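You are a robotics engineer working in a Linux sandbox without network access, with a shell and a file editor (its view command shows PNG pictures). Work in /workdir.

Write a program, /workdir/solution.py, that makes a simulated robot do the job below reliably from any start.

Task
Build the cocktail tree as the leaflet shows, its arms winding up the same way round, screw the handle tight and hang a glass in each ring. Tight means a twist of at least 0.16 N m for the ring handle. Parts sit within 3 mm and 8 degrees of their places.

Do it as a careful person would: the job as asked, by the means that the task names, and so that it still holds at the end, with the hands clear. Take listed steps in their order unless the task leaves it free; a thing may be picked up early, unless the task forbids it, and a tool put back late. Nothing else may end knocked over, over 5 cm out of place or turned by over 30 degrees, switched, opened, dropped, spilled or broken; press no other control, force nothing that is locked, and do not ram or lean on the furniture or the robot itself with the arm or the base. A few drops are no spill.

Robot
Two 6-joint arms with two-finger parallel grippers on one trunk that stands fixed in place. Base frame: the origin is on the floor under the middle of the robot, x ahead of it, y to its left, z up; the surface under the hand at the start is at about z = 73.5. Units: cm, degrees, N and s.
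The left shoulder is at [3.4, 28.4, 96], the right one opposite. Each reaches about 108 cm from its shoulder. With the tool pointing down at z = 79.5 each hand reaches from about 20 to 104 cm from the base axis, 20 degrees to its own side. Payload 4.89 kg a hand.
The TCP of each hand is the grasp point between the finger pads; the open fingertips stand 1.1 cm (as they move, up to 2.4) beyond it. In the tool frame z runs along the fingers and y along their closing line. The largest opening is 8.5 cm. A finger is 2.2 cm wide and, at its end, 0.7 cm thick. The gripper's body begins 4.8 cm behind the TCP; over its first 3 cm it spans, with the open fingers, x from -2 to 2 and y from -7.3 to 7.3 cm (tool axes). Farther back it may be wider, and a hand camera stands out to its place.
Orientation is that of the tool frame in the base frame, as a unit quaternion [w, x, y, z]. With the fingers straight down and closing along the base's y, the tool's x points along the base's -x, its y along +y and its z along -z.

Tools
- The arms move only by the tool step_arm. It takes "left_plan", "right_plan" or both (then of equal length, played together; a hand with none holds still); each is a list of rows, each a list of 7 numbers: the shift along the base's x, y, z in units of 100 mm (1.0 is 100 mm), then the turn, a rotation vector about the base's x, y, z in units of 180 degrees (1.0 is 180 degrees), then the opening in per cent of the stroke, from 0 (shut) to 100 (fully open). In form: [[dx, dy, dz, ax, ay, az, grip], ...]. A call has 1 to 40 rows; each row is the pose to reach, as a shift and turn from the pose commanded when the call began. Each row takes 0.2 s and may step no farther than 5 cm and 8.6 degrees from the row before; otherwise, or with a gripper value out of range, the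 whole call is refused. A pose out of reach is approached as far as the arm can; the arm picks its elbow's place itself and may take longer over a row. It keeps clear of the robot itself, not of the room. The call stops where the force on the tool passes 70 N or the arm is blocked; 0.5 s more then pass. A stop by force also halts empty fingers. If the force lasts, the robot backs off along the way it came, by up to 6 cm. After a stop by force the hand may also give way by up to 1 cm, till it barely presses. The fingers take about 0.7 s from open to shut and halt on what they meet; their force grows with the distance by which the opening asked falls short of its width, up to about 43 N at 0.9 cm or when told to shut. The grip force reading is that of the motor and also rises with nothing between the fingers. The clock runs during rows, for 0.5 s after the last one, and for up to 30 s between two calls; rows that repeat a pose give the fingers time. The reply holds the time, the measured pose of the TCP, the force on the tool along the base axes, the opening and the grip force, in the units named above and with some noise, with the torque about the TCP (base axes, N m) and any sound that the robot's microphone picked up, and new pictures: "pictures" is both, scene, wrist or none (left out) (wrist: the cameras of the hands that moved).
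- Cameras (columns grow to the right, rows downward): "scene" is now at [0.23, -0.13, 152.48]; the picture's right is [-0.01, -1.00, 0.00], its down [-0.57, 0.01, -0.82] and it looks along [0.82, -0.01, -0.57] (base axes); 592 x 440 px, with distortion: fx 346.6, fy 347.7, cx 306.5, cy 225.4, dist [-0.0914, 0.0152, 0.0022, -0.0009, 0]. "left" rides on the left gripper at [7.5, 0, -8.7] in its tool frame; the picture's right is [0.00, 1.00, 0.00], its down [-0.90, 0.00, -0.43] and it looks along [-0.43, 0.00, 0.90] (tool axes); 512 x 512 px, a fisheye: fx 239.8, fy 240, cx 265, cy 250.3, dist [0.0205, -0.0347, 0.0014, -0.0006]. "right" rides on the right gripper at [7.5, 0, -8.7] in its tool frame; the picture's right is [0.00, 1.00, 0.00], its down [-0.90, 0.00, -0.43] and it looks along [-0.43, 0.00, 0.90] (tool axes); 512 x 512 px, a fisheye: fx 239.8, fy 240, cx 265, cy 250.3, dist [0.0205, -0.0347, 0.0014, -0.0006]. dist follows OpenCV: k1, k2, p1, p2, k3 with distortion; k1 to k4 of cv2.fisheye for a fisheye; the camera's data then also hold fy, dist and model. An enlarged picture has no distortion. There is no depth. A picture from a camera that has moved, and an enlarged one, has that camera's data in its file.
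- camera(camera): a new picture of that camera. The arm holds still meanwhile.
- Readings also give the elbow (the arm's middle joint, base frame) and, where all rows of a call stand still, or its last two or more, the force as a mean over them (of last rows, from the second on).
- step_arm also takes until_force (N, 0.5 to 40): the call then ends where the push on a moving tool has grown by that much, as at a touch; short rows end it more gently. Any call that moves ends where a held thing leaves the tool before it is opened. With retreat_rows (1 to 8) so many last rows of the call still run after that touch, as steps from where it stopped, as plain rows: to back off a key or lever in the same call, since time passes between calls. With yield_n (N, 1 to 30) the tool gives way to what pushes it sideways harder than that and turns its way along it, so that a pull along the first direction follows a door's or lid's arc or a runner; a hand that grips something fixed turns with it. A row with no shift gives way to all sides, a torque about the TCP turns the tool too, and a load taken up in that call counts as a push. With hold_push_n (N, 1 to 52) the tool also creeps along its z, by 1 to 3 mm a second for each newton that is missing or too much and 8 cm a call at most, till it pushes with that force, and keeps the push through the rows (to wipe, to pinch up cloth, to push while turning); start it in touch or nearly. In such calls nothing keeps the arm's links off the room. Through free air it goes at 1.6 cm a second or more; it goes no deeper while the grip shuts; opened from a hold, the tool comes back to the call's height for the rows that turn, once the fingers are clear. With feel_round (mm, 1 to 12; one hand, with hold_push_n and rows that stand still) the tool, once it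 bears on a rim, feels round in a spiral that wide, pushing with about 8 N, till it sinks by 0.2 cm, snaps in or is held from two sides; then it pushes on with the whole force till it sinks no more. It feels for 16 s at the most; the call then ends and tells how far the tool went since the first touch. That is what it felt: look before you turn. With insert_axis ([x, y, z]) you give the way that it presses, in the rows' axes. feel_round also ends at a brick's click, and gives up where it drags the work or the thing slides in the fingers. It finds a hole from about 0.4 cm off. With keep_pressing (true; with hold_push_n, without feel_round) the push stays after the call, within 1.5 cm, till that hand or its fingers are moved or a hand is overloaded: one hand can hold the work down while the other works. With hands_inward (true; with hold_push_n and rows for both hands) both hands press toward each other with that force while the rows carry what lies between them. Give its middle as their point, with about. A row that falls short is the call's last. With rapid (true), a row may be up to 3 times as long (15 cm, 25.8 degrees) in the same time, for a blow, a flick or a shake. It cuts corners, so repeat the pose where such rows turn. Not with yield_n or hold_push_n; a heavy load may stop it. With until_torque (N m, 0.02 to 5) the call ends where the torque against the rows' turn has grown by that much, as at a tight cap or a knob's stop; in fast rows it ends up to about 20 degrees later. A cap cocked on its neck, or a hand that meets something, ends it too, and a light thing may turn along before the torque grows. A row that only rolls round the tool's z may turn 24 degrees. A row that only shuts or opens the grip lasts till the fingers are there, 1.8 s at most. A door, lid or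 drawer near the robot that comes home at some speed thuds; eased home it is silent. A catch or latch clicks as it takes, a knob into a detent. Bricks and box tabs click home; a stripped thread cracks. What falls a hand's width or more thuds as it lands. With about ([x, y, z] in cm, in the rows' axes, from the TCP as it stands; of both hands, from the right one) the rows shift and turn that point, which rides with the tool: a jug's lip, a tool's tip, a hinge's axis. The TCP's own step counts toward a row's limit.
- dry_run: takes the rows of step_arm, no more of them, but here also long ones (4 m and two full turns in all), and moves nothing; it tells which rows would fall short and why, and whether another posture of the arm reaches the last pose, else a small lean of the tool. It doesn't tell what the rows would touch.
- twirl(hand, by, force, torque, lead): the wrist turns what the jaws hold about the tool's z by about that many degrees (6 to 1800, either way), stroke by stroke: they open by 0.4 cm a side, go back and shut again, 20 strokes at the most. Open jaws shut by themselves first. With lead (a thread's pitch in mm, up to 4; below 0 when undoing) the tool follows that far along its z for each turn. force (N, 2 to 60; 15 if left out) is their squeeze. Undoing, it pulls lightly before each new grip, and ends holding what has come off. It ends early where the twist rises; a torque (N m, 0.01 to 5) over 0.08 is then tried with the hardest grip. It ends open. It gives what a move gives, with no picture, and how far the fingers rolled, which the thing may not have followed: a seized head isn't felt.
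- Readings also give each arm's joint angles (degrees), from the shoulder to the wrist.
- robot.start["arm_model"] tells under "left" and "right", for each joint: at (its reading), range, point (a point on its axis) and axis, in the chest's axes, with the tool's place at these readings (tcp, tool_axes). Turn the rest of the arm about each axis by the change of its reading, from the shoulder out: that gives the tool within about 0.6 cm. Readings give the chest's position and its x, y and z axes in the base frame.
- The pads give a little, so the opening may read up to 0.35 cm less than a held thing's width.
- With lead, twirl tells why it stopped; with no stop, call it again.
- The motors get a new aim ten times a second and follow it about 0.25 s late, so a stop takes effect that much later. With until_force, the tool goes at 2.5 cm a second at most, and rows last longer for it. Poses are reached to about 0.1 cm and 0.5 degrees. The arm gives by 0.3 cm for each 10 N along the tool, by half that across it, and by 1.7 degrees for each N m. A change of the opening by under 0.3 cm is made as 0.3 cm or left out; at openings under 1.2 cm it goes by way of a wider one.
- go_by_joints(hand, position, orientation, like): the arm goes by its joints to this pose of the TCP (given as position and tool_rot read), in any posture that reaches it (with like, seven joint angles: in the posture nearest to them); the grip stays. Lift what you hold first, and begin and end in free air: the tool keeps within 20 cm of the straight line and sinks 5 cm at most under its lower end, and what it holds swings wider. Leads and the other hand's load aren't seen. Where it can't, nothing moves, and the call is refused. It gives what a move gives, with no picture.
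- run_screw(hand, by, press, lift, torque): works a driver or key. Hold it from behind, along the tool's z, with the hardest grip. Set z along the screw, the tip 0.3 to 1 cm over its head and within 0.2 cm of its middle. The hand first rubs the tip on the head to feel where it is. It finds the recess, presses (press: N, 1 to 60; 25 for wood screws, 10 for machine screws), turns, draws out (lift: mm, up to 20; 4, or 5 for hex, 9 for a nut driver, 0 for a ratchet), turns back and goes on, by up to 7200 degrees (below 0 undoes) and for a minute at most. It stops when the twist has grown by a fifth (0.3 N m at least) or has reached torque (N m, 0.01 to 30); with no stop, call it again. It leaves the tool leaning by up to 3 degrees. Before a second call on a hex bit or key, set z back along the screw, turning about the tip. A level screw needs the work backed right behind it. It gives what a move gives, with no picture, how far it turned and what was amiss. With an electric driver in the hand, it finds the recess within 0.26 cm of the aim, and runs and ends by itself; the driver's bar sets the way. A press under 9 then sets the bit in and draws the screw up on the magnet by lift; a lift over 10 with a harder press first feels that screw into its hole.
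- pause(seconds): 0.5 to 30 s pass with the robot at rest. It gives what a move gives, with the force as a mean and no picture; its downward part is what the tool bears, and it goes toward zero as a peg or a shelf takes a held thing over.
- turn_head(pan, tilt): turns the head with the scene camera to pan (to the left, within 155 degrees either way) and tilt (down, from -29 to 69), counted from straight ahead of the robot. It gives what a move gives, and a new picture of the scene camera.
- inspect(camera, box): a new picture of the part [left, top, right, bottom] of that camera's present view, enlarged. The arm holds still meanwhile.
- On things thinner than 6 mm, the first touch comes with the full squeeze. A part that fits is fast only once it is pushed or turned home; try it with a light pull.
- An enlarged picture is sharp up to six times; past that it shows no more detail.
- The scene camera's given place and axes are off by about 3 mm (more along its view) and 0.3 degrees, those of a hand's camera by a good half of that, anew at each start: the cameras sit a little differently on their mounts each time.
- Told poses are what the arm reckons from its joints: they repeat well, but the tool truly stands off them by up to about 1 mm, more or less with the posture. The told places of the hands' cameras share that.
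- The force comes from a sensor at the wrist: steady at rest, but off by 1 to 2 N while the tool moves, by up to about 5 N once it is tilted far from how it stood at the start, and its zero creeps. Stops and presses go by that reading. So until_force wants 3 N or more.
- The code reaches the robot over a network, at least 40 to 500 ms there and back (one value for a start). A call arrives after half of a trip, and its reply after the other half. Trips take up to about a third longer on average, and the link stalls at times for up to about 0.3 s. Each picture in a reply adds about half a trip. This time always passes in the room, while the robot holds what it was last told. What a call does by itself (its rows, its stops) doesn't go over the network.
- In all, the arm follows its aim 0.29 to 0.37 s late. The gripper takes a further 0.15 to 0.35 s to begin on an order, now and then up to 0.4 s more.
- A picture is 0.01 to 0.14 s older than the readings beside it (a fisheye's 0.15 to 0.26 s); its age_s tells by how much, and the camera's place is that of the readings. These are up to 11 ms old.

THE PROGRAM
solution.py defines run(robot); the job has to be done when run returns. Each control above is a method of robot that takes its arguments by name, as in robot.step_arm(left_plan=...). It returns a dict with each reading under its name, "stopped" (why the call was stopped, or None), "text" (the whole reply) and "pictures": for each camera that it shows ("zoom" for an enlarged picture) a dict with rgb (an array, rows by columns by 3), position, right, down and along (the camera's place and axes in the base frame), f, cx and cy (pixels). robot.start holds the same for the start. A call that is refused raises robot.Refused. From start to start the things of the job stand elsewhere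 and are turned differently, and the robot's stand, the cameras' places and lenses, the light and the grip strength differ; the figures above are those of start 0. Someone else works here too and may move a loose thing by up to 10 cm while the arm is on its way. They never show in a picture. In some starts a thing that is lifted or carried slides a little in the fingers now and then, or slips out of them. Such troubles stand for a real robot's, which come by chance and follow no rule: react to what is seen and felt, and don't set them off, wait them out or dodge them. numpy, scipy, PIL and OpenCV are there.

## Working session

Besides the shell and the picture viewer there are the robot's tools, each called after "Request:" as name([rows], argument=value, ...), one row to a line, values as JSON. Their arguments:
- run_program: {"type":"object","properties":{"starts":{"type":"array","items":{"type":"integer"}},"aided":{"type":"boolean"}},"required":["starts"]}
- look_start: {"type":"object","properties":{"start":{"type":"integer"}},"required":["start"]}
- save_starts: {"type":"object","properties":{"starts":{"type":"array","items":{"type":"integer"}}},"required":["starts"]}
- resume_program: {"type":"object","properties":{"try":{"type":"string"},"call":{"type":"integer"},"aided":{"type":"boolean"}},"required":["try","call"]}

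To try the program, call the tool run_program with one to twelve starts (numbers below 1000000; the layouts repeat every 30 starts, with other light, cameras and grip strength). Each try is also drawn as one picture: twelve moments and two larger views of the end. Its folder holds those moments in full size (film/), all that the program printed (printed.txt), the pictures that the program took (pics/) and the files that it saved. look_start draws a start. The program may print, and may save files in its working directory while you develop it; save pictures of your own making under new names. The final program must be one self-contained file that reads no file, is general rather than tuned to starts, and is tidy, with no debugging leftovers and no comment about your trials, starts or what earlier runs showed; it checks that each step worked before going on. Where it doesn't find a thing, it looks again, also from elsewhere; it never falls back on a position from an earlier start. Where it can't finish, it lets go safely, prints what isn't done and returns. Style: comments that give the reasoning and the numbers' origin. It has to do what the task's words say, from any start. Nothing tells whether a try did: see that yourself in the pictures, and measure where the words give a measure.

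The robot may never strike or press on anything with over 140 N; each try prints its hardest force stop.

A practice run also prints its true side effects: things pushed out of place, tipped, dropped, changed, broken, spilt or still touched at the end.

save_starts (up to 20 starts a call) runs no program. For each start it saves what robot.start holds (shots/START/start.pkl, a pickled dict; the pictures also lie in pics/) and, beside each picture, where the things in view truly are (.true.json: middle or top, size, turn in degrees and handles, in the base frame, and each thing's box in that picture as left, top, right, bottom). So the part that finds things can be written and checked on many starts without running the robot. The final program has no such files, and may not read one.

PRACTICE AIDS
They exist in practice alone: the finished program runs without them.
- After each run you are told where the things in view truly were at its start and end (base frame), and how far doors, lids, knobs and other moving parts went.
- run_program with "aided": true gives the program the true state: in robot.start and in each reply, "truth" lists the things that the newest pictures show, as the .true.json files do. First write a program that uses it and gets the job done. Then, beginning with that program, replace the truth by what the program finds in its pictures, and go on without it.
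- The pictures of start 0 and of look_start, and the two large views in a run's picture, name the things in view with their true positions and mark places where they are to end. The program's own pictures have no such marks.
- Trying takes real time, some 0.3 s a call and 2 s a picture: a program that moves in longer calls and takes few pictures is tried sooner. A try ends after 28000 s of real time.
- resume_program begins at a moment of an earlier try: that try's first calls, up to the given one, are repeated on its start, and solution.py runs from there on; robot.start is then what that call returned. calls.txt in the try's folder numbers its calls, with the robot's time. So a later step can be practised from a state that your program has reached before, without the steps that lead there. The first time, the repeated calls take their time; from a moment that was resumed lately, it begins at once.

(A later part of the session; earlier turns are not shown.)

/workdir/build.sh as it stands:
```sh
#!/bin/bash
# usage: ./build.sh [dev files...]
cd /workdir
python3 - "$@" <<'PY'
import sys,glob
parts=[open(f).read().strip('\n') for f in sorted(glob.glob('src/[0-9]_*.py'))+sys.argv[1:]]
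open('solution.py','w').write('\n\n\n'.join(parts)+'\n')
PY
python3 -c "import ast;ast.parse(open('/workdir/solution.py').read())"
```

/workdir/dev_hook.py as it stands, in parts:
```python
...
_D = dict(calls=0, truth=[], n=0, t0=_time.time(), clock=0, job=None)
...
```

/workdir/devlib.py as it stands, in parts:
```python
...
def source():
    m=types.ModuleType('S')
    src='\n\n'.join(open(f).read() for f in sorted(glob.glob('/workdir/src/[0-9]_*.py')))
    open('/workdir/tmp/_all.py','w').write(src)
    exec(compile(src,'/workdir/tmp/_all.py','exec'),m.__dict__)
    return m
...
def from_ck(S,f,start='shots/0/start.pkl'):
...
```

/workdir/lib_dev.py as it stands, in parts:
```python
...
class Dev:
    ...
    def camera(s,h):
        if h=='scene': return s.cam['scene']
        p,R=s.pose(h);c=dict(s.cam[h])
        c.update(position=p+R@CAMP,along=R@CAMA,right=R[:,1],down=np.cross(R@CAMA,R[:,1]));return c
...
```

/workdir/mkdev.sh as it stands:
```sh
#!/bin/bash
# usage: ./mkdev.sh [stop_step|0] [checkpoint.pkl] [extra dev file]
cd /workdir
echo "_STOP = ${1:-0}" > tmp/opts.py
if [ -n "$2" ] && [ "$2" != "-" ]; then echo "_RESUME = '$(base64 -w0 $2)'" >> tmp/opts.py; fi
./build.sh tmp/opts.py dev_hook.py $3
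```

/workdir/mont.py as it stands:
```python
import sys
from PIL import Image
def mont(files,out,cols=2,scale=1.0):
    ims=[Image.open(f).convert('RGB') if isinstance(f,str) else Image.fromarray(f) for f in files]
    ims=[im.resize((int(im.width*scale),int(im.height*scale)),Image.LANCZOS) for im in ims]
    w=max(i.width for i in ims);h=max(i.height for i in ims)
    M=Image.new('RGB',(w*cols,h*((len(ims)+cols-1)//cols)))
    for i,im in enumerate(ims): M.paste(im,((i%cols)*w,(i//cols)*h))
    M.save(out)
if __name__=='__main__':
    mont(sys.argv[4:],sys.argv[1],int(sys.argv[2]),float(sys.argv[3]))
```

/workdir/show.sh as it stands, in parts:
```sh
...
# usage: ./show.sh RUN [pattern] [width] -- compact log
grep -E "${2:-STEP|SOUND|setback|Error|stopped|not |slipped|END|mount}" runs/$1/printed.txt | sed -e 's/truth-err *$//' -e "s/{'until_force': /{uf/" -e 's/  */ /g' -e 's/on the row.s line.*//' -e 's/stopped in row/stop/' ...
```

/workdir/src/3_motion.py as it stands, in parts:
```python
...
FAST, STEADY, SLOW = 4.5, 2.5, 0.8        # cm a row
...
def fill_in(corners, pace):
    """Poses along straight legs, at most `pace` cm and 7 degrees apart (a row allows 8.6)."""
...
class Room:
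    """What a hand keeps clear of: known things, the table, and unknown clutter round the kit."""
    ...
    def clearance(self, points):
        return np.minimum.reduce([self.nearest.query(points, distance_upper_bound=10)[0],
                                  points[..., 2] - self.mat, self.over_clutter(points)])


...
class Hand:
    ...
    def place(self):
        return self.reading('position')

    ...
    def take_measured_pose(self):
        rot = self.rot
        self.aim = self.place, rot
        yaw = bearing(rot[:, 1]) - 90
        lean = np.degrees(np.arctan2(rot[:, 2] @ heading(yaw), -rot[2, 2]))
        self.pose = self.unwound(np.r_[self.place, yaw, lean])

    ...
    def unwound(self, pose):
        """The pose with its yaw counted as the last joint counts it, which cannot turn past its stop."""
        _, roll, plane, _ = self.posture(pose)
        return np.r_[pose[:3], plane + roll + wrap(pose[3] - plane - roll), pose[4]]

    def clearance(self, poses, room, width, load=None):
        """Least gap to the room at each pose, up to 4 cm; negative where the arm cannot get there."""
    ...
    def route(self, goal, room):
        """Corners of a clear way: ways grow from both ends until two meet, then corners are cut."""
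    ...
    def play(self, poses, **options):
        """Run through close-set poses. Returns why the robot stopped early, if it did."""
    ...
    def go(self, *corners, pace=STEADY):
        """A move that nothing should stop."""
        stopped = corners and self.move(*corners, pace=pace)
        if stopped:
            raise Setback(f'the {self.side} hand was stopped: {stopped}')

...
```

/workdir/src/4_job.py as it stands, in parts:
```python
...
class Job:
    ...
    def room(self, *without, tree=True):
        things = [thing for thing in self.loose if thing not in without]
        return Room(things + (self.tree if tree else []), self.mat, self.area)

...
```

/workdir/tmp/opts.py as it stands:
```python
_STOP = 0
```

View /workdir/tmp/m.png

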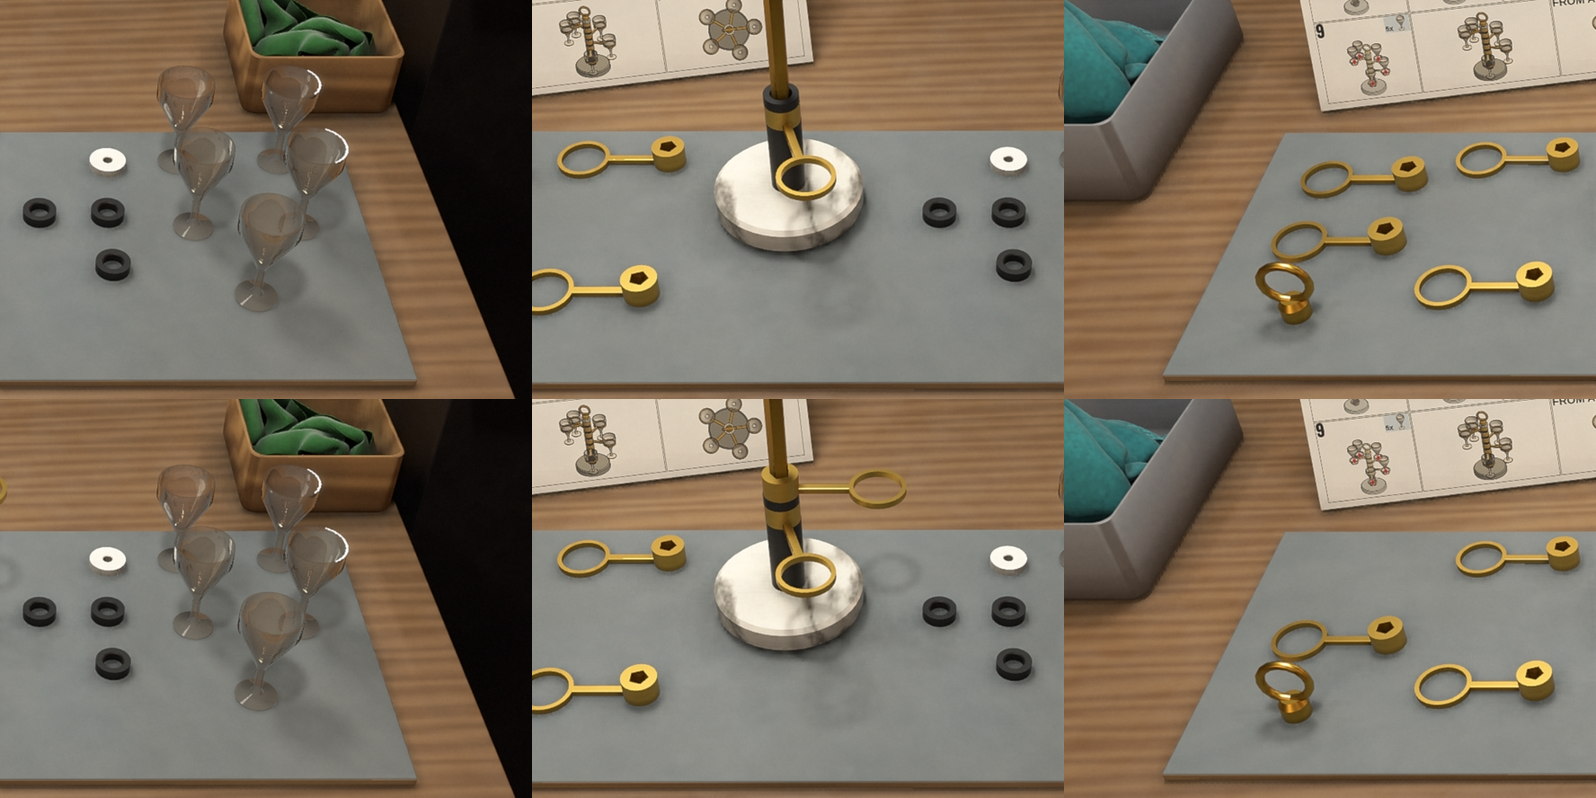

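```bash
cd /workdir && P=runs/023_start31/pics; python3 mont.py tmp/m.png 3 0.9 $P/187_zoom.png $P/172_zoom.png $P/178_zoom.png $P/207_zoom.png $P/227_zoom.png $P/384_zoom.png
```

```text
(no output)
```

View /workdir/tmp/m.png

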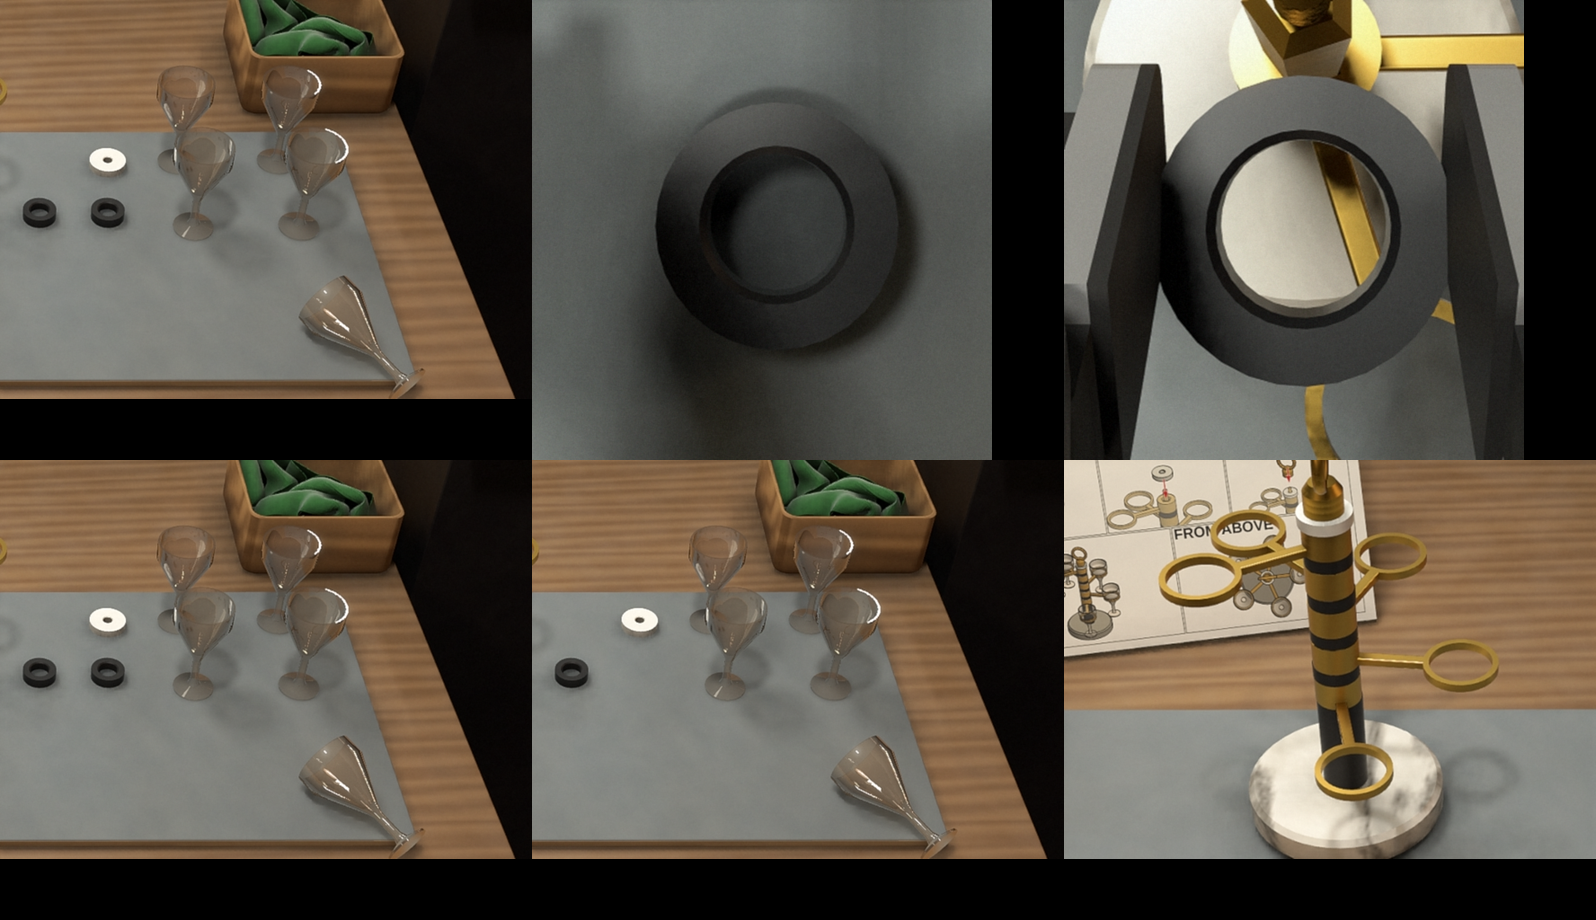

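```bash
cd /workdir && cat > tmp/r1.py <<'EOF'
import sys; sys.path.insert(0,'/workdir')
from devlib import *
np.set_printoptions(precision=1,suppress=True,linewidth=200)
S=source()
J=from_ck(S,'runs/023_start31/ck_135.pkl')
h=J.hands[1]; print(h.pose,h.opening)
g=[t for t in J.loose if t.kind is S.GLASS and t.place[0]<75][0]
only=S.Room([g],0,np.array([[-500,-500],[500,500]]))
def show(goal,room):
    way=h.route(goal,room)
    print('way',*way,sep='\n')
    poses=np.vstack(S.fill_in([h.unwound(h.pose)]+way,4.5))
    for p,a,b in zip(poses,h.clearance(poses,room,h.width,h.load),h.clearance(poses,only,h.width,h.load)): print(p,'%.1f %.1f'%(a,b))
h.opening=5.4
show(np.array([75.48,-10.35,80.51,168,-34.]),J.room())
J=from_ck(S,'runs/023_start31/ck_153.pkl');h=J.hands[1]
show(h.rest,J.room())
EOF
python3 tmp/r1.py; python3 mont.py tmp/m.png 2 1 runs/023_start31/film/05_248s.png runs/023_start31/film/06_359s.png
```

```text
[ 48. -56. 104.   0.   0.] 5.4
way
[ 56.4 -30.6 100.   72.5  -7.4]
[ 70.9 -13.2  84.4 150.5 -29. ]
[ 75.5 -10.3  80.5 168.  -34. ]
[ 48.8 -53.7 103.6   6.6  -0.7] 4.0 4.0
[ 49.5 -51.4 103.3  13.2  -1.3] 4.0 4.0
[ 50.3 -49.1 102.9  19.8  -2. ] 4.0 4.0
[ 51.1 -46.8 102.6  26.4  -2.7] 4.0 4.0
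[ 51.8 -44.5 102.2  32.9  -3.4] 4.0 4.0
[ 52.6 -42.2 101.8  39.5  -4. ] 4.0 4.0
[ 53.4 -39.8 101.5  46.1  -4.7] 4.0 4.0
[ 54.1 -37.5 101.1  52.7  -5.4] 4.0 4.0
[ 54.9 -35.2 100.7  59.3  -6.1] 3.7 4.0
[ 55.7 -32.9 100.4  65.9  -6.7] 2.8 4.0
[ 56.4 -30.6 100.   72.5  -7.4] 2.8 4.0
[ 57.7 -29.2  98.7  79.   -9.2] 3.7 4.0
[ 58.9 -27.7  97.4  85.5 -11. ] 4.0 4.0
[ 60.1 -26.3  96.1  92.  -12.8] 4.0 4.0
[ 61.3 -24.8  94.8  98.5 -14.6] 4.0 4.0
[ 62.5 -23.4  93.5 105.  -16.4] 4.0 4.0
[ 63.7 -21.9  92.2 111.5 -18.2] 4.0 4.0
[ 64.9 -20.5  90.9 118.  -20. ] 4.0 4.0
[ 66.1 -19.   89.6 124.5 -21.8] 4.0 4.0
[ 67.3 -17.6  88.3 131.  -23.6] 4.0 4.0
[ 68.5 -16.1  87.  137.5 -25.4] 3.2 3.2
[ 69.7 -14.7  85.7 144.  -27.2] 2.7 2.7
[ 70.9 -13.2  84.4 150.5 -29. ] 3.3 3.3
[ 72.5 -12.3  83.1 156.4 -30.7] 2.9 2.9
[ 74.  -11.3  81.8 162.2 -32.3] 3.2 3.2
[ 75.5 -10.3  80.5 168.  -34. ] 3.0 3.2
way
[ 72.9   3.6 101.  160.5 -30.9]
[ 48. -56. 104.   0.   0.]
[ 78.8   8.   98.2 173.4 -32.8] 3.0 4.0
[ 75.8   5.8  99.6 166.9 -31.9] 4.0 4.0
[ 72.9   3.6 101.  160.5 -30.9] 4.0 4.0
[ 71.9   1.2 101.2 153.8 -29.6] 4.0 4.0
[ 70.8  -1.3 101.3 147.1 -28.3] 4.0 4.0
[ 69.8  -3.8 101.4 140.5 -27. ] 4.0 4.0
[ 68.8  -6.3 101.5 133.8 -25.7] 4.0 4.0
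[ 67.7  -8.8 101.7 127.1 -24.5] 4.0 4.0
[ 66.7 -11.3 101.8 120.4 -23.2] 4.0 4.0
[ 65.7 -13.8 101.9 113.7 -21.9] 4.0 4.0
[ 64.6 -16.2 102.  107.  -20.6] 4.0 4.0
[ 63.6 -18.7 102.1 100.3 -19.3] 4.0 4.0
[ 62.5 -21.2 102.3  93.6 -18. ] 4.0 4.0
[ 61.5 -23.7 102.4  87.  -16.7] 4.0 4.0
[ 60.5 -26.2 102.5  80.3 -15.4] 4.0 4.0
[ 59.4 -28.7 102.6  73.6 -14.2] 4.0 4.0
[ 58.4 -31.2 102.8  66.9 -12.9] 3.3 4.0
[ 57.3 -33.6 102.9  60.2 -11.6] 3.8 4.0
[ 56.3 -36.1 103.   53.5 -10.3] 4.0 4.0
[ 55.3 -38.6 103.1  46.8  -9. ] 4.0 4.0
[ 54.2 -41.1 103.3  40.1  -7.7] 4.0 4.0
[ 53.2 -43.6 103.4  33.4  -6.4] 4.0 4.0
[ 52.2 -46.1 103.5  26.8  -5.1] 4.0 4.0
[ 51.1 -48.5 103.6  20.1  -3.9] 4.0 4.0
[ 50.1 -51.  103.8  13.4  -2.6] 4.0 4.0
[ 49.  -53.5 103.9   6.7  -1.3] 4.0 4.0
[ 48. -56. 104.   0.   0.] 4.0 4.0
```

View /workdir/tmp/m.png

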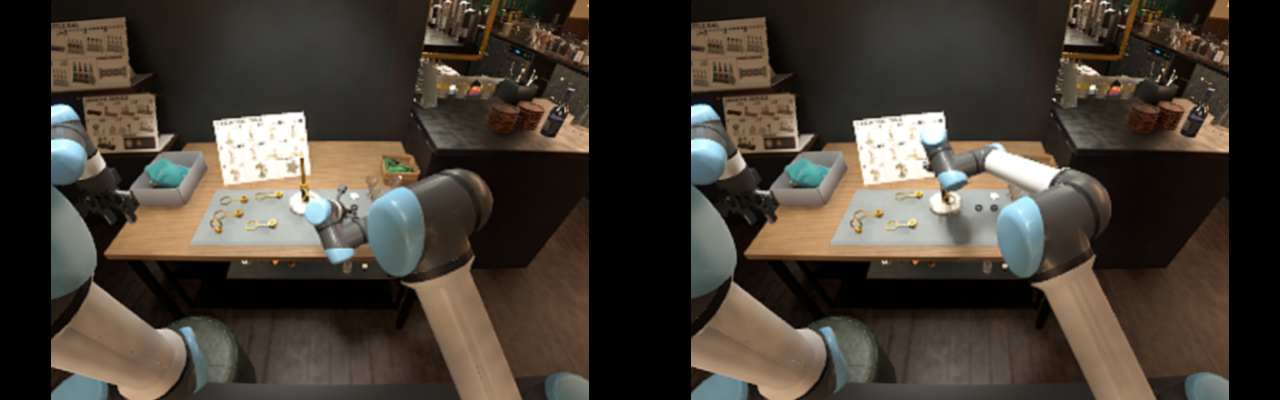

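```bash
cd /workdir && ls runs/023_start31 | grep -v -E "^ov_|^ck_"; tail -5 runs/023_start31/printed.txt | cut -c1-400; cat runs/023_start31/pics/172_zoom.json; ls runs/023_start31/pics/*.true.json 2>/dev/null | head -3; P=runs/023_start31/pics; python3 - <<'EOF'
import cv2
a=cv2.imread('/workdir/runs/023_start31/film/06_359s.png');print(a.shape)
EOF
```

```text
calls.txt
film
film.png
pics
printed.txt
solution.py
  c474 STOCK 0.8s 
setback: no hand can bring a glass to its place
STEP 23 clear_hands   [call 474, clock 1036, real 1884]
not done: hang a glass; clear the hands
END calls 474 clock 1036 real 1884
{"position": [76.8, -10.63, 91.93], "right": [-0.21, -0.9777, 0.0002], "down": [-0.9664, 0.2076, -0.1515], "along": [0.1481, -0.0319, -0.9884], "f": 1362.3, "cx": 270.9, "cy": -21.3, "age_s": 0.249}(400, 640, 3)
```

```bash
cd /workdir && cat > tmp/x1.py <<'EOF'
def _gl():
    return [(x['name'][:8], np.array(x['centre']), x.get('size')) for x in _D['truth'] if 'glass' in x.get('name', '') and x['centre'][0] < 78]
def _build(self):
    L, R = self.hands
    _D['calls'] = 139
    L.take_measured_pose()
    L.go(np.array([62, 22, 104, 0, 0.]), pace=FAST)
    def peek(tag):
        self.robot.camera(camera='left'); print(tag, R.place, _gl())
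    peek('before')
    R.opening = 5.4
    way = [R.unwound(R.pose), np.array([56.4, -30.6, 100., 72.5, -7.4]), np.array([70.9, -13.2, 84.4, 150.5, -29.]), np.array([75.48, -10.35, 80.51, 168, -34.])]
    poses = np.vstack(fill_in(way, 4.5))
    for part in (poses[:11], poses[11:15], poses[15:17], poses[17:19], poses[19:20], poses[20:21], poses[21:22], poses[22:23], poses[23:24], poses[24:]):
        R.play(part); peek('after')
Job.build = _build
EOF
./mkdev.sh 0 runs/023_start31/ck_135.pkl tmp/x1.py
```

```text
(no output)
```

Request:
resume_program(try="023_start31", call=139, aided=true)

```text
start 31: the program ran to its end; ended at 347 s after 22 calls; force stops 0; side effects: none; picture: runs/024_start31/film.png
truly, at the start (base frame, cm): long sleeve middle [90.3, -4.5, 78.1], turned -90.0 degrees; ring arm middle [90.8, 27.2, 75.4], turned 90.0 degrees; cordial glass middle [90.8, -18.0, 79.4], turned -90.0 degrees; short spacer middle [82.8, -4.0, 74.9], turned -90.0 degrees; ring arm middle [81.8, 27.2, 75.4], turned 90.0 degrees; cordial glass middle [90.8, -28.0, 79.4], turned -90.0 degrees; short spacer middle [75.8, -4.0, 74.9], turned -90.0 degrees; ring arm middle [72.8, 27.2, 75.4], turned 90.0 degrees; cordial glass middle [81.3, -18.5, 79.4], turned -90.0 degrees; short spacer middle [75.8, -10.5, 74.9], turned -90.0 degrees; ring arm middle [87.8, 42.2, 75.4], turned 90.0 degrees; cordial glass middle [81.3, -28.5, 79.4], turned -90.0 degrees; short spacer middle [82.8, -10.5, 74.9], turned -90.0 degrees; ring arm middle [78.8, 42.2, 75.4], turned 90.0 degrees; cordial glass middle [72.3, -23.0, 79.4], turned -90.0 degrees; top collar middle [90.3, -11.0, 74.8], turned -90.0 degrees
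truly, at the end (base frame, cm): long sleeve middle [84.7, 10.2, 80.8], turned -78.0 degrees; ring arm middle [90.8, 27.2, 75.4], turned 90.0 degrees; cordial glass middle [90.8, -18.0, 79.4], turned -90.0 degrees; short spacer middle [82.8, -4.0, 74.9], turned -90.0 degrees; ring arm middle [80.2, 8.8, 85.5], turned -163.0 degrees; cordial glass middle [90.8, -28.0, 79.4], turned -90.0 degrees; ring arm middle [72.8, 27.2, 75.4], turned 90.0 degrees; cordial glass middle [81.3, -18.5, 79.4], turned -90.0 degrees; short spacer middle [75.8, -10.5, 74.9], turned -90.0 degrees; ring arm middle [84.8, 5.5, 88.5], turned -89.0 degrees; cordial glass middle [81.3, -28.5, 79.4], turned -90.0 degrees; short spacer middle [82.8, -10.5, 74.9], turned -90.0 degrees; ring arm middle [78.8, 42.2, 75.4], turned 90.0 degrees; cordial glass middle [65.4, -30.7, 76.3], turned -63.0 degrees; top collar middle [90.3, -11.0, 74.8], turned -90.0 degrees; ring handle middle [69.8, 43.5, 77.7], turned -90.0 degrees
 -30.6 100.   72.5  -7.4] n11  e[-0.02  0.   -0.07] F[-0.9  0.4  0.1] T[-0.04 -0.15  0.04] w5.45/0 
    camera {'camera': 'left'} -> taken
after [ 56.38 -30.6   99.93] [('cordial ', array([ 72.3, -23. ,  79.4]), [5.4, 5.1, 10.0])]
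  c144 r [ 61.23 -24.8   94.8   98.5  -14.6 ] n4  e[ 0.01 -0.02 -0.02] F[0.1 0.3 0.1] T[-0.04  0.   -0.01] w5.45/0 
    camera {'camera': 'left'} -> taken
after [ 61.24 -24.82  94.78] [('cordial ', array([ 72.3, -23. ,  79.4]), [5.4, 5.1, 10.0])]
  c146 r [ 63.65 -21.9   92.2  111.5  -18.2 ] n2  e[-0.    0.02  0.01] F[-0.2  0.1  0.3] T[ 0.01 -0.03  0.02] w5.45/0 
    camera {'camera': 'left'} -> taken
after [ 63.65 -21.88  92.21] [('cordial ', array([ 72.3, -23. ,  79.4]), [5.4, 5.1, 10.0])]
  c148 r [ 66.07 -19.    89.6  124.5  -21.8 ] n2  e[-0.01  0.   -0.02] F[-0.1  0.8  0.2] T[-0.08  0.    0.  ] w5.45/0 
    camera {'camera': 'left'} -> taken
after [ 66.06 -19.    89.58] [('cordial ', array([ 72.3, -23. ,  79.4]), [5.4, 5.1, 10.0])]
  c150 r [ 67.28 -17.55  88.3  131.   -23.6 ] n1  e[-0.02 -0.03  0.06] F[-0.2  0.7  0.3] T[-0.05 -0.01 -0.03] w5.45/0 
    camera {'camera': 'left'} -> taken
after [ 67.26 -17.58  88.36] [('cordial ', array([ 72.3, -23. ,  79.4]), [5.4, 5.1, 10.0])]
  c152 r [ 68.48 -16.1   87.   137.5  -25.4 ] n1  e[-0.05 -0.02  0.01] F[-0.1  0.3  0.3] T[-0.03  0.01 -0.02] w5.45/0 
    camera {'camera': 'left'} -> taken
after [ 68.43 -16.12  87.01] [('cordial ', array([ 65.5, -30.7,  76.4]), [5.4, 5.1, 10.0])]
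  c154 r [ 69.69 -14.65  85.7  144.   -27.2 ] n1  e[0.06 0.07 0.07] F[-0.5  0.4  0.7] T[-0.01 -0.01  0.01] w5.45/0 
    camera {'camera': 'left'} -> taken
after [ 69.75 -14.58  85.77] [('cordial ', array([ 65.4, -30.7,  76.3]), [5.4, 5.1, 10.0])]
  c156 r [ 70.9 -13.2  84.4 150.5 -29. ] n1  e[-0.04  0.03 -0.04] F[-0.7 -0.4  0.2] T[ 0.07 -0.07  0.07] w5.45/0 
    camera {'camera': 'left'} -> taken
after [ 70.86 -13.17  84.36] [('cordial ', array([ 65.4, -30.7,  76.3]), [5.4, 5.1, 10.0])]
  c158 r [ 72.43 -12.25  83.1  156.33 -30.67] n1  e[-0.02 -0.03  0.04] F[-0.6  0.2  0.5] T[ 0.   -0.03  0.01] w5.45/0 
    camera {'camera': 'left'} -> taken
after [ 72.41 -12.28  83.14] [('cordial ', array([ 65.4, -30.7,  76.3]), [5.4, 5.1, 10.0])]
  c160 r [ 75.48 -10.35  80.51 168.   -34.  ] n2  e[0.04 0.02 0.01] F[-0.5  0.  -0.7] T[ 0.04 -0.13  0.02] w5.45/0 
    camera {'camera': 'left'} -> taken
after [ 75.52 -10.33  80.52] [('cordial ', array([ 65.4, -30.7,  76.3]), [5.4, 5.1, 10.0])]
END calls 161 clock 346 real 345
```

```bash
cd /workdir && ls runs/024_start31/pics | grep png | tail -14 | tr '\n' ' '; python3 - <<'EOF'
import glob,cv2,numpy as np
fs=sorted(glob.glob('/workdir/runs/024_start31/pics/*_left.png'))[-7:-3]
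ims=[cv2.resize(cv2.imread(f)[90:400,0:200],None,fx=2,fy=2,interpolation=cv2.INTER_CUBIC) for f in fs]
cv2.imwrite('/workdir/tmp/m.png',np.hstack(ims));print(fs)
EOF
```

```text
169_zoom.png 171_left.png 173_left.png 176_left.png 178_left.png 180_left.png 182_left.png 184_left.png 186_left.png 188_left.png 190_left.png 192_left.png ['/workdir/runs/024_start31/pics/180_left.png', '/workdir/runs/024_start31/pics/182_left.png', '/workdir/runs/024_start31/pics/184_left.png', '/workdir/runs/024_start31/pics/186_left.png']
```

View /workdir/tmp/m.png

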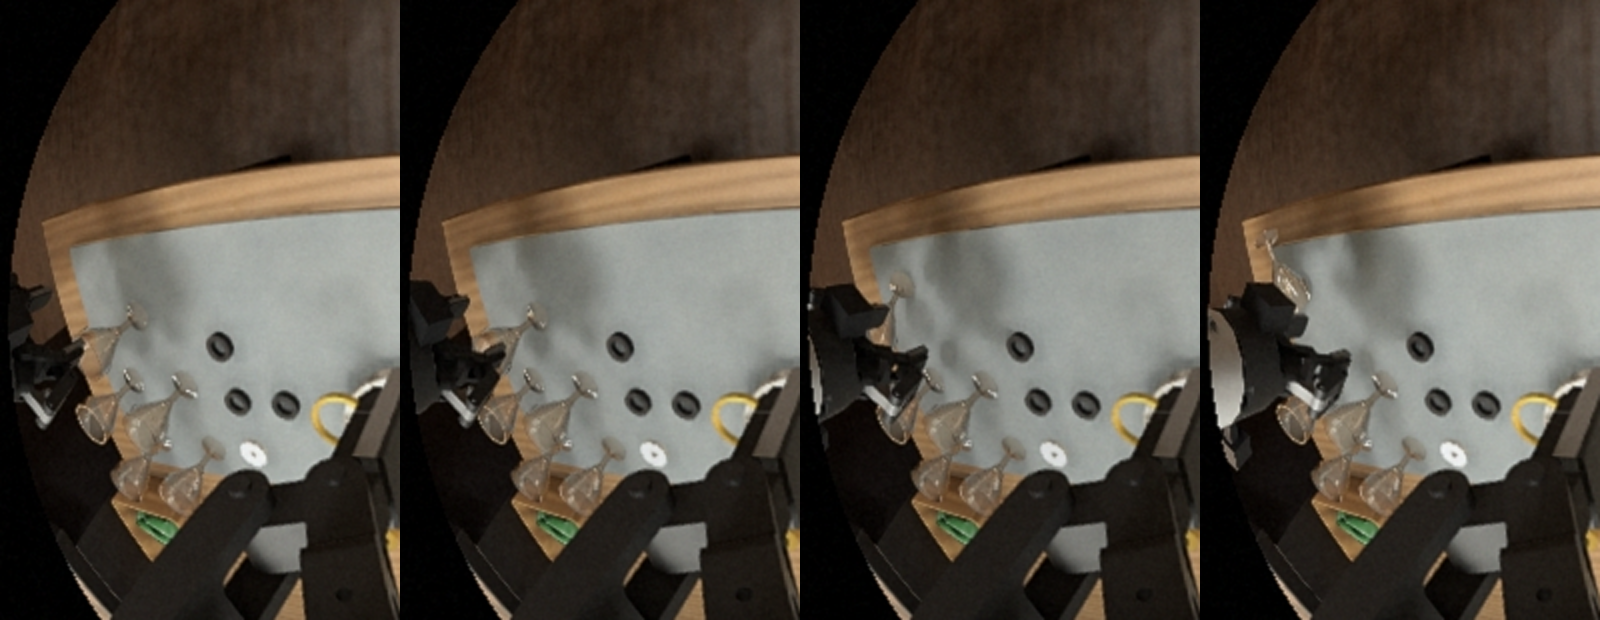

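```bash
cd /workdir
for s in 31 32 33; do echo == $s; grep -E "SCREW|SEE tree" runs/023_start$s/printed.txt | sed -e 's/  */ /g' -e 's/stopped in row/stop/' | cut -c1-125 | head -19; done
```

```text
== 31
 c278 SCREW -135 -> [ 84.8 10.28 102.89 12.17 -0.11] F[-3.1 0.3 0. ] T[0.05 0.23 0.03] 
 c279 SCREW -135 -> [ 84.76 10.37 102.82 -122.61 0.06] F[2.1 2.5 1.7] T[0.2 0.07 0.04] 
 c286 SCREW -180 -> [ 84.83 10.42 102.91 -122.36 -0.21] F[ 0.1 1.9 -0.6] T[0.15 0.05 0.03] 
 c291 SCREW -180 -> [ 84.86 10.42 102.85 -122.26 -0.41] F[ 1. 2.4 -0.6] T[0.14 0.06 0.04] 
 c296 SCREW -180 -> [ 84.86 10.37 102.83 -122.51 -0.31] F[ 0.8 2.7 -0.3] T[ 0.03 -0.18 0.04] 
 c301 SCREW -180 -> [ 84.86 10.37 102.78 -122.77 -0.36] F[ 4. 0.6 -0.5] T[0.07 0.05 0.04] 
 c306 SCREW -180 -> [ 84.86 10.31 102.7 -122.87 -0.2 ] F[ 4.4 0.9 -0.2] T[0.09 0.13 0.02] 
 c311 SCREW -180 -> [ 84.87 10.28 102.67 -122.87 -0.26] F[ 4.3 0.1 -0.6] T[0.12 0.11 0.04] 
 c316 SCREW -180 -> [ 84.86 10.3 102.67 -122.77 0.05] F[ 3.9 -0.1 -0.7] T[0.11 0. 0.05] 
 c321 SCREW -180 -> [ 84.83 10.19 102.62 -122.77 -0.05] F[ 4.2 -2.2 0.6] T[0.17 0.19 0.03] 
 c326 SCREW -180 -> [ 84.79 10.21 102.59 -122.51 0.11] F[ 3.7 -1.2 -0.4] T[0.14 0.14 0.1 ] 
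 c331 SCREW -180 -> [ 84.78 10.15 102.48 3.55 0.11] F[ 0.5 -1.4 -0.4] T[ 0.17 0.11 -0.18] stop 12 (left hand): the torque gre
 c335 SCREW -26 -> [ 84.67 10.1 102.49 -16.8 0.02] F[-0.1 -1.1 -0.3] T[ 0.07 0.04 -0.18] stop 12 (left hand): the torque grew
 c338 SEE tree [84.79 10.21 74.46] yaw -169.0 score 0.78 was [84.76 10.23 74.46] -161.1 7.3s
 c397 SEE tree [84.78 10.22 74.46] yaw -168.9 score 0.81 was [84.76 10.23 74.46] -169.0 7.2s
 c440 SEE tree [84.78 10.21 74.46] yaw -169.1 score 0.80 was [84.76 10.23 74.46] -169.0 11.7s
 c447 SEE tree [84.78 10.21 74.46] yaw -169.1 score 0.80 was [84.76 10.23 74.46] -169.0 11.6s
 c454 SEE tree [84.78 10.21 74.46] yaw -169.1 score 0.80 was [84.76 10.23 74.46] -169.0 11.7s
 c461 SEE tree [84.78 10.21 74.46] yaw -169.1 score 0.80 was [84.76 10.23 74.46] -169.0 11.2s
== 32
 c282 SCREW -135 -> [ 84.76 10.39 102.82 12.06 0.17] F[ 1.9 -4.6 1.3] T[-0.08 -0.05 -0.02] 
 c283 SCREW -135 -> [ 84.79 10.24 102.74 -122.62 0.4 ] F[-3.1 -3.2 1.5] T[0.12 0.01 0. ] 
 c290 SCREW -180 -> [ 84.63 10.22 102.72 -122.26 0.36] F[-2.3 -3.9 0.4] T[ 0.07 -0.03 -0.01] 
 c295 SCREW -180 -> [ 84.66 10.3 102.66 -122.2 0.09] F[-2.2 -3.4 0.2] T[ 0.04 0.05 -0.02] 
 c300 SCREW -180 -> [ 84.6 10.32 102.63 -122.2 0.36] F[-2.5 -3.8 0. ] T[0.2 0.23 0.01] 
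 c305 SCREW -180 -> [ 84.58 10.32 102.69 -122.26 0.15] F[-3.3 -2.5 0.6] T[0.12 0.26 0. ] 
 c310 SCREW -180 -> [ 84.68 10.37 102.58 -122.36 -0.01] F[-3.9 0.6 0.2] T[ 0.05 -0.01 -0.02] 
 c315 SCREW -180 -> [ 84.7 10.45 102.59 -122. -0.17] F[-4.1 0.7 0.4] T[ 0.11 -0.03 -0.01] 
 c320 SCREW -180 -> [ 84.77 10.52 102.47 -121.85 -0.31] F[ 0.8 3.4 -0.6] T[ 0.07 -0.05 -0.01] 
 c325 SCREW -180 -> [ 84.83 10.47 102.56 -122. -0.16] F[ 4.2 -0.7 0.5] T[ 0.27 0.06 -0.03] 
 c330 SCREW -180 -> [ 84.9 10.38 102.48 -121.85 0.32] F[ 3.3 -1.1 0.4] T[-0.01 -0.23 0.06] 
 c335 SCREW -180 -> [ 84.75 10.18 102.52 19.34 0.06] F[ 1.3 -4.4 -0.4] T[ 0.17 -0.04 -0.09] stop 10 (left hand): the torque g
 c339 SCREW -26 -> [ 84.66 10.31 102.42 -6.07 -0.45] F[-3.1 -0.9 0.2] T[0.13 0.09 0.05] 
 c342 SEE tree [84.4 10.68 74.37] yaw 174.1 score 0.60 was [84.74 10.38 74.37] -161.9 7.5s
 c361 SEE tree [83.63 10.49 74.37] yaw 163.9 score 0.66 was [84.74 10.38 74.37] 174.1 7.2s
 c383 SEE tree [81.99 10.53 74.37] yaw 147.5 score 0.74 was [83.63 10.49 74.37] 163.9 6.9s
 c402 SEE tree [82. 10.53 74.37] yaw 147.5 score 0.75 was [81.99 10.53 74.37] 147.5 6.5s
 c412 SEE tree [82. 10.54 74.37] yaw 147.5 score 0.75 was [81.99 10.53 74.37] 147.5 6.2s
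 c457 SEE tree [81.99 10.53 74.37] yaw 147.4 score 0.74 was [81.99 10.53 74.37] 147.5 5.8s
== 33
 c284 SCREW -135 -> [ 84.73 10.19 102.71 12.06 1.47] F[-2. -3.5 2.8] T[ 0. -0.02 0.05] 
 c285 SCREW -135 -> [ 84.65 10.12 102.66 -122.87 1.84] F[-3.9 -0.8 1.9] T[ 0.03 -0.07 0.07] 
 c292 SCREW -180 -> [ 84.53 10.18 102.81 -123.13 0.41] F[-2.3 -4.1 1.6] T[ 0. -0.08 0.06] 
 c297 SCREW -180 -> [ 84.58 10.16 102.69 -123.13 0.3 ] F[-2.4 -2. 0.5] T[-0.03 -0.01 0.05] 
 c302 SCREW -180 -> [ 84.6 10.22 102.69 -123.28 0.2 ] F[-3. -2.2 0.6] T[-0.07 -0.07 0.06] 
 c307 SCREW -180 -> [ 84.57 10.22 102.62 -123.18 0.15] F[-3. -2.4 0.9] T[ 0.01 -0.03 0.06] 
 c312 SCREW -180 -> [ 84.63 10.25 102.58 -123.28 0.26] F[-2.4 -1.6 0.4] T[0.02 0.07 0.04] 
 c317 SCREW -180 -> [ 84.6 10.3 102.48 -123.18 -0.2 ] F[-2.7 0.5 0.5] T[0.01 0. 0.04] 
 c322 SCREW -180 -> [ 84.64 10.29 102.44 -123.13 0. ] F[-2.7 -2.4 0.4] T[0.01 0.03 0.06] 
 c327 SCREW -180 -> [ 84.63 10.3 102.35 -123.28 -0.31] F[-1.8 0.2 0.7] T[-0.02 0.08 0.03] 
 c332 SCREW -180 -> [ 84.64 10.26 102.31 -123.28 0.26] F[-2.9 0.2 0.1] T[-0.08 0.08 0.12] 
 c337 SCREW -180 -> [ 84.64 10.3 102.27 27.41 -0.22] F[-0.2 -0.7 0.8] T[ 0.13 -0.02 -0.07] stop 7 (left hand): the torque gre
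 c341 SCREW -26 -> [ 84.67 10.31 102.3 1.49 0. ] F[ 0.8 -0.8 0.2] T[0.1 0.09 0.1 ] 
 c344 SEE tree [84.51 10.24 74.31] yaw -164.8 score 0.81 was [84.67 10.28 74.31] -161.8 7.8s
 c384 SEE tree [84.52 10.27 74.31] yaw -165.0 score 0.84 was [84.67 10.28 74.31] -164.8 11.6s
 c391 SEE tree [84.51 10.27 74.31] yaw -165.0 score 0.84 was [84.67 10.28 74.31] -164.8 11.2s
 c398 SEE tree [84.52 10.27 74.31] yaw -165.0 score 0.84 was [84.67 10.28 74.31] -164.8 11.3s
 c405 SEE tree [84.51 10.27 74.31] yaw -165.0 score 0.83 was [84.67 10.28 74.31] -164.8 11.1s
 c412 SEE tree [84.51 10.27 74.31] yaw -165.1 score 0.84 was [84.67 10.28 74.31] -164.8 11.8s
```

```bash
cd /workdir && awk '/^STEP 21 /,/^STEP 22 /' runs/023_start31/printed.txt | sed -e 's/  */ /g' | cut -c1-170 | head -30; echo; grep -n -E "STEP|setback|slipped" runs/023_start32/printed.txt | tail -22 | cut -c1-150
```

```text
STEP 21 hang_glass ring arm [call 417, clock 994, real 1672]
 c418 r [ 48. -56.01 104.01 0. 0. ] n22 e[0.08 0.02 0.01] F[-0.2 0.1 0.1] T[-0.01 -0.01 -0.01] w7.61/0 
 c421 STOCK 1.9s gla(81.5,-28.5|0.61)
 c422 l [ 81.33 -27.89 89.16 -78. 45. ] n26 e[-0. -0.03 -0.01] F[ 0. -0.4 -0.2] T[-0.02 0.01 0. ] w7.68/0 
 c423 SEE glass [ 81.36 -28.45 74.46] yaw -0.0 tilt 0.0 score 0.80 moved [-0.1 0.07 -0. ] -0.0 truth-err 
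 c424 l [ 81.23 -27.82 87.16 -78. 45. ] n1 e[ 0.02 -0. -0.02] F[-0.5 -0.5 0.6] T[ 0.09 -0.04 0.05] w7.68/0 
 c425 l [ 81.23 -27.82 84.56 -78. 45. ] n4 {'until_force': 4.0} e[-0.01 0.01 0.03] F[-0.5 -0.4 0.2] T[ 0.02 -0.06 0.03] w7.68/0 
 c426 l [ 81.23 -27.82 84.56 -78. 45. ] n2 e[-0.01 0.01 0.04] F[-0.5 -0.8 0.4] T[ 0.04 -0.02 0.03] w5.35/21 
 c427 l [ 81.23 -27.82 89.16 -78. 45. ] n2 e[ 0.01 -0.02 0. ] F[-0.6 -0.6 -0.6] T[ 0.03 -0.07 0.05] w5.35/21 
 c428 l [ 90.55 17.11 105.75 -90. 44.98] n37 e[ 0.01 -0.02 -0.02] F[-0.4 -0.4 -0.3] T[ 0.02 -0.04 0.03] w5.33/19 
 c429 SEE glass [90.62 16.22 95.58] yaw -12.1 tilt 0.1 score 0.69 moved [ 0.04 -0.19 -0. ] -0.0 truth-err 
 LOAD glass shift [-0.14 0.03 0.14] turn [0. 0. 0.] held [90.6 16.21 95.59] err 
 c430 SEE ring [90.73 16.15 93.64] yaw -169.0 tilt 0.0 score 0.65 moved [ 0.18 -0.3 0.03] -0.0 truth-err 
 c431 l [ 90.71 17. 105.78 -90. 44.98] n1 e[-0.06 -0.02 -0.02] F[-0.3 0. -0.4] T[-0.02 -0.03 0.02] w5.33/20 
 c432 l [ 90.71 17. 96.73 -90. 44.98] n12 {'until_force': 4.0} e[ 0.01 -0.04 0.61] F[-0.6 -1.3 0. ] T[ 0.05 0.03 -0.02] w5.33/20 stopped in row 12 (left hand): FORCE; on 
 c433 l [ 90.72 16.96 97.34 -89.89 45.33] n2 e[0. 0.07 0.03] F[ 0. -0.7 0. ] T[ 0.04 0. -0.02] w7.63/0 
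 c434 l [ 90.71 21.3 102.13 -89.89 45.33] n3 e[0.03 0.03 0.09] F[-0.2 -1. 0.2] T[ 0.08 -0.02 0.01] w7.63/0 
 c435 SEE glass [90.55 16.13 87.08] yaw 0.0 tilt 0.3 score 0.49 moved [-0.19 -0.02 -0. ] 0.0 truth-err 
STEP 22 hang_glass ring arm [call 435, clock 1031, real 1722]

49:STEP 5 thread long sleeve  [call 62, clock 137, real 147]
66:STEP 6 thread ring arm  [call 79, clock 186, real 219]
83:STEP 7 thread short spacer  [call 98, clock 240, real 294]
100:STEP 8 thread ring arm  [call 116, clock 288, real 349]
117:STEP 9 thread short spacer  [call 135, clock 335, real 413]
134:STEP 10 thread ring arm  [call 152, clock 378, real 473]
151:STEP 11 thread short spacer  [call 171, clock 429, real 543]
168:STEP 12 thread ring arm  [call 188, clock 470, real 598]
193:STEP 13 thread short spacer  [call 212, clock 519, real 676]
210:STEP 14 thread ring arm  [call 229, clock 555, real 724]
227:STEP 15 thread top collar  [call 246, clock 589, real 768]
244:STEP 16 start_handle   [call 264, clock 629, real 821]
265:STEP 17 tighten_handle   [call 286, clock 681, real 946]
312:STEP 18 hang_glass ring arm  [call 342, clock 882, real 1486]
324:setback: the ring is not where it was
344:setback: the ring is not where it was
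362:setback: the glass is not where it should be in the fingers
364:the glass has slipped out of the fingers
373:setback: the glass is not where it was
400:setback: the glass is not where it should be in the fingers
412:setback: the glass is not where it was
413:STEP 19 clear_hands   [call 465, clock 1158, real 1938]
```

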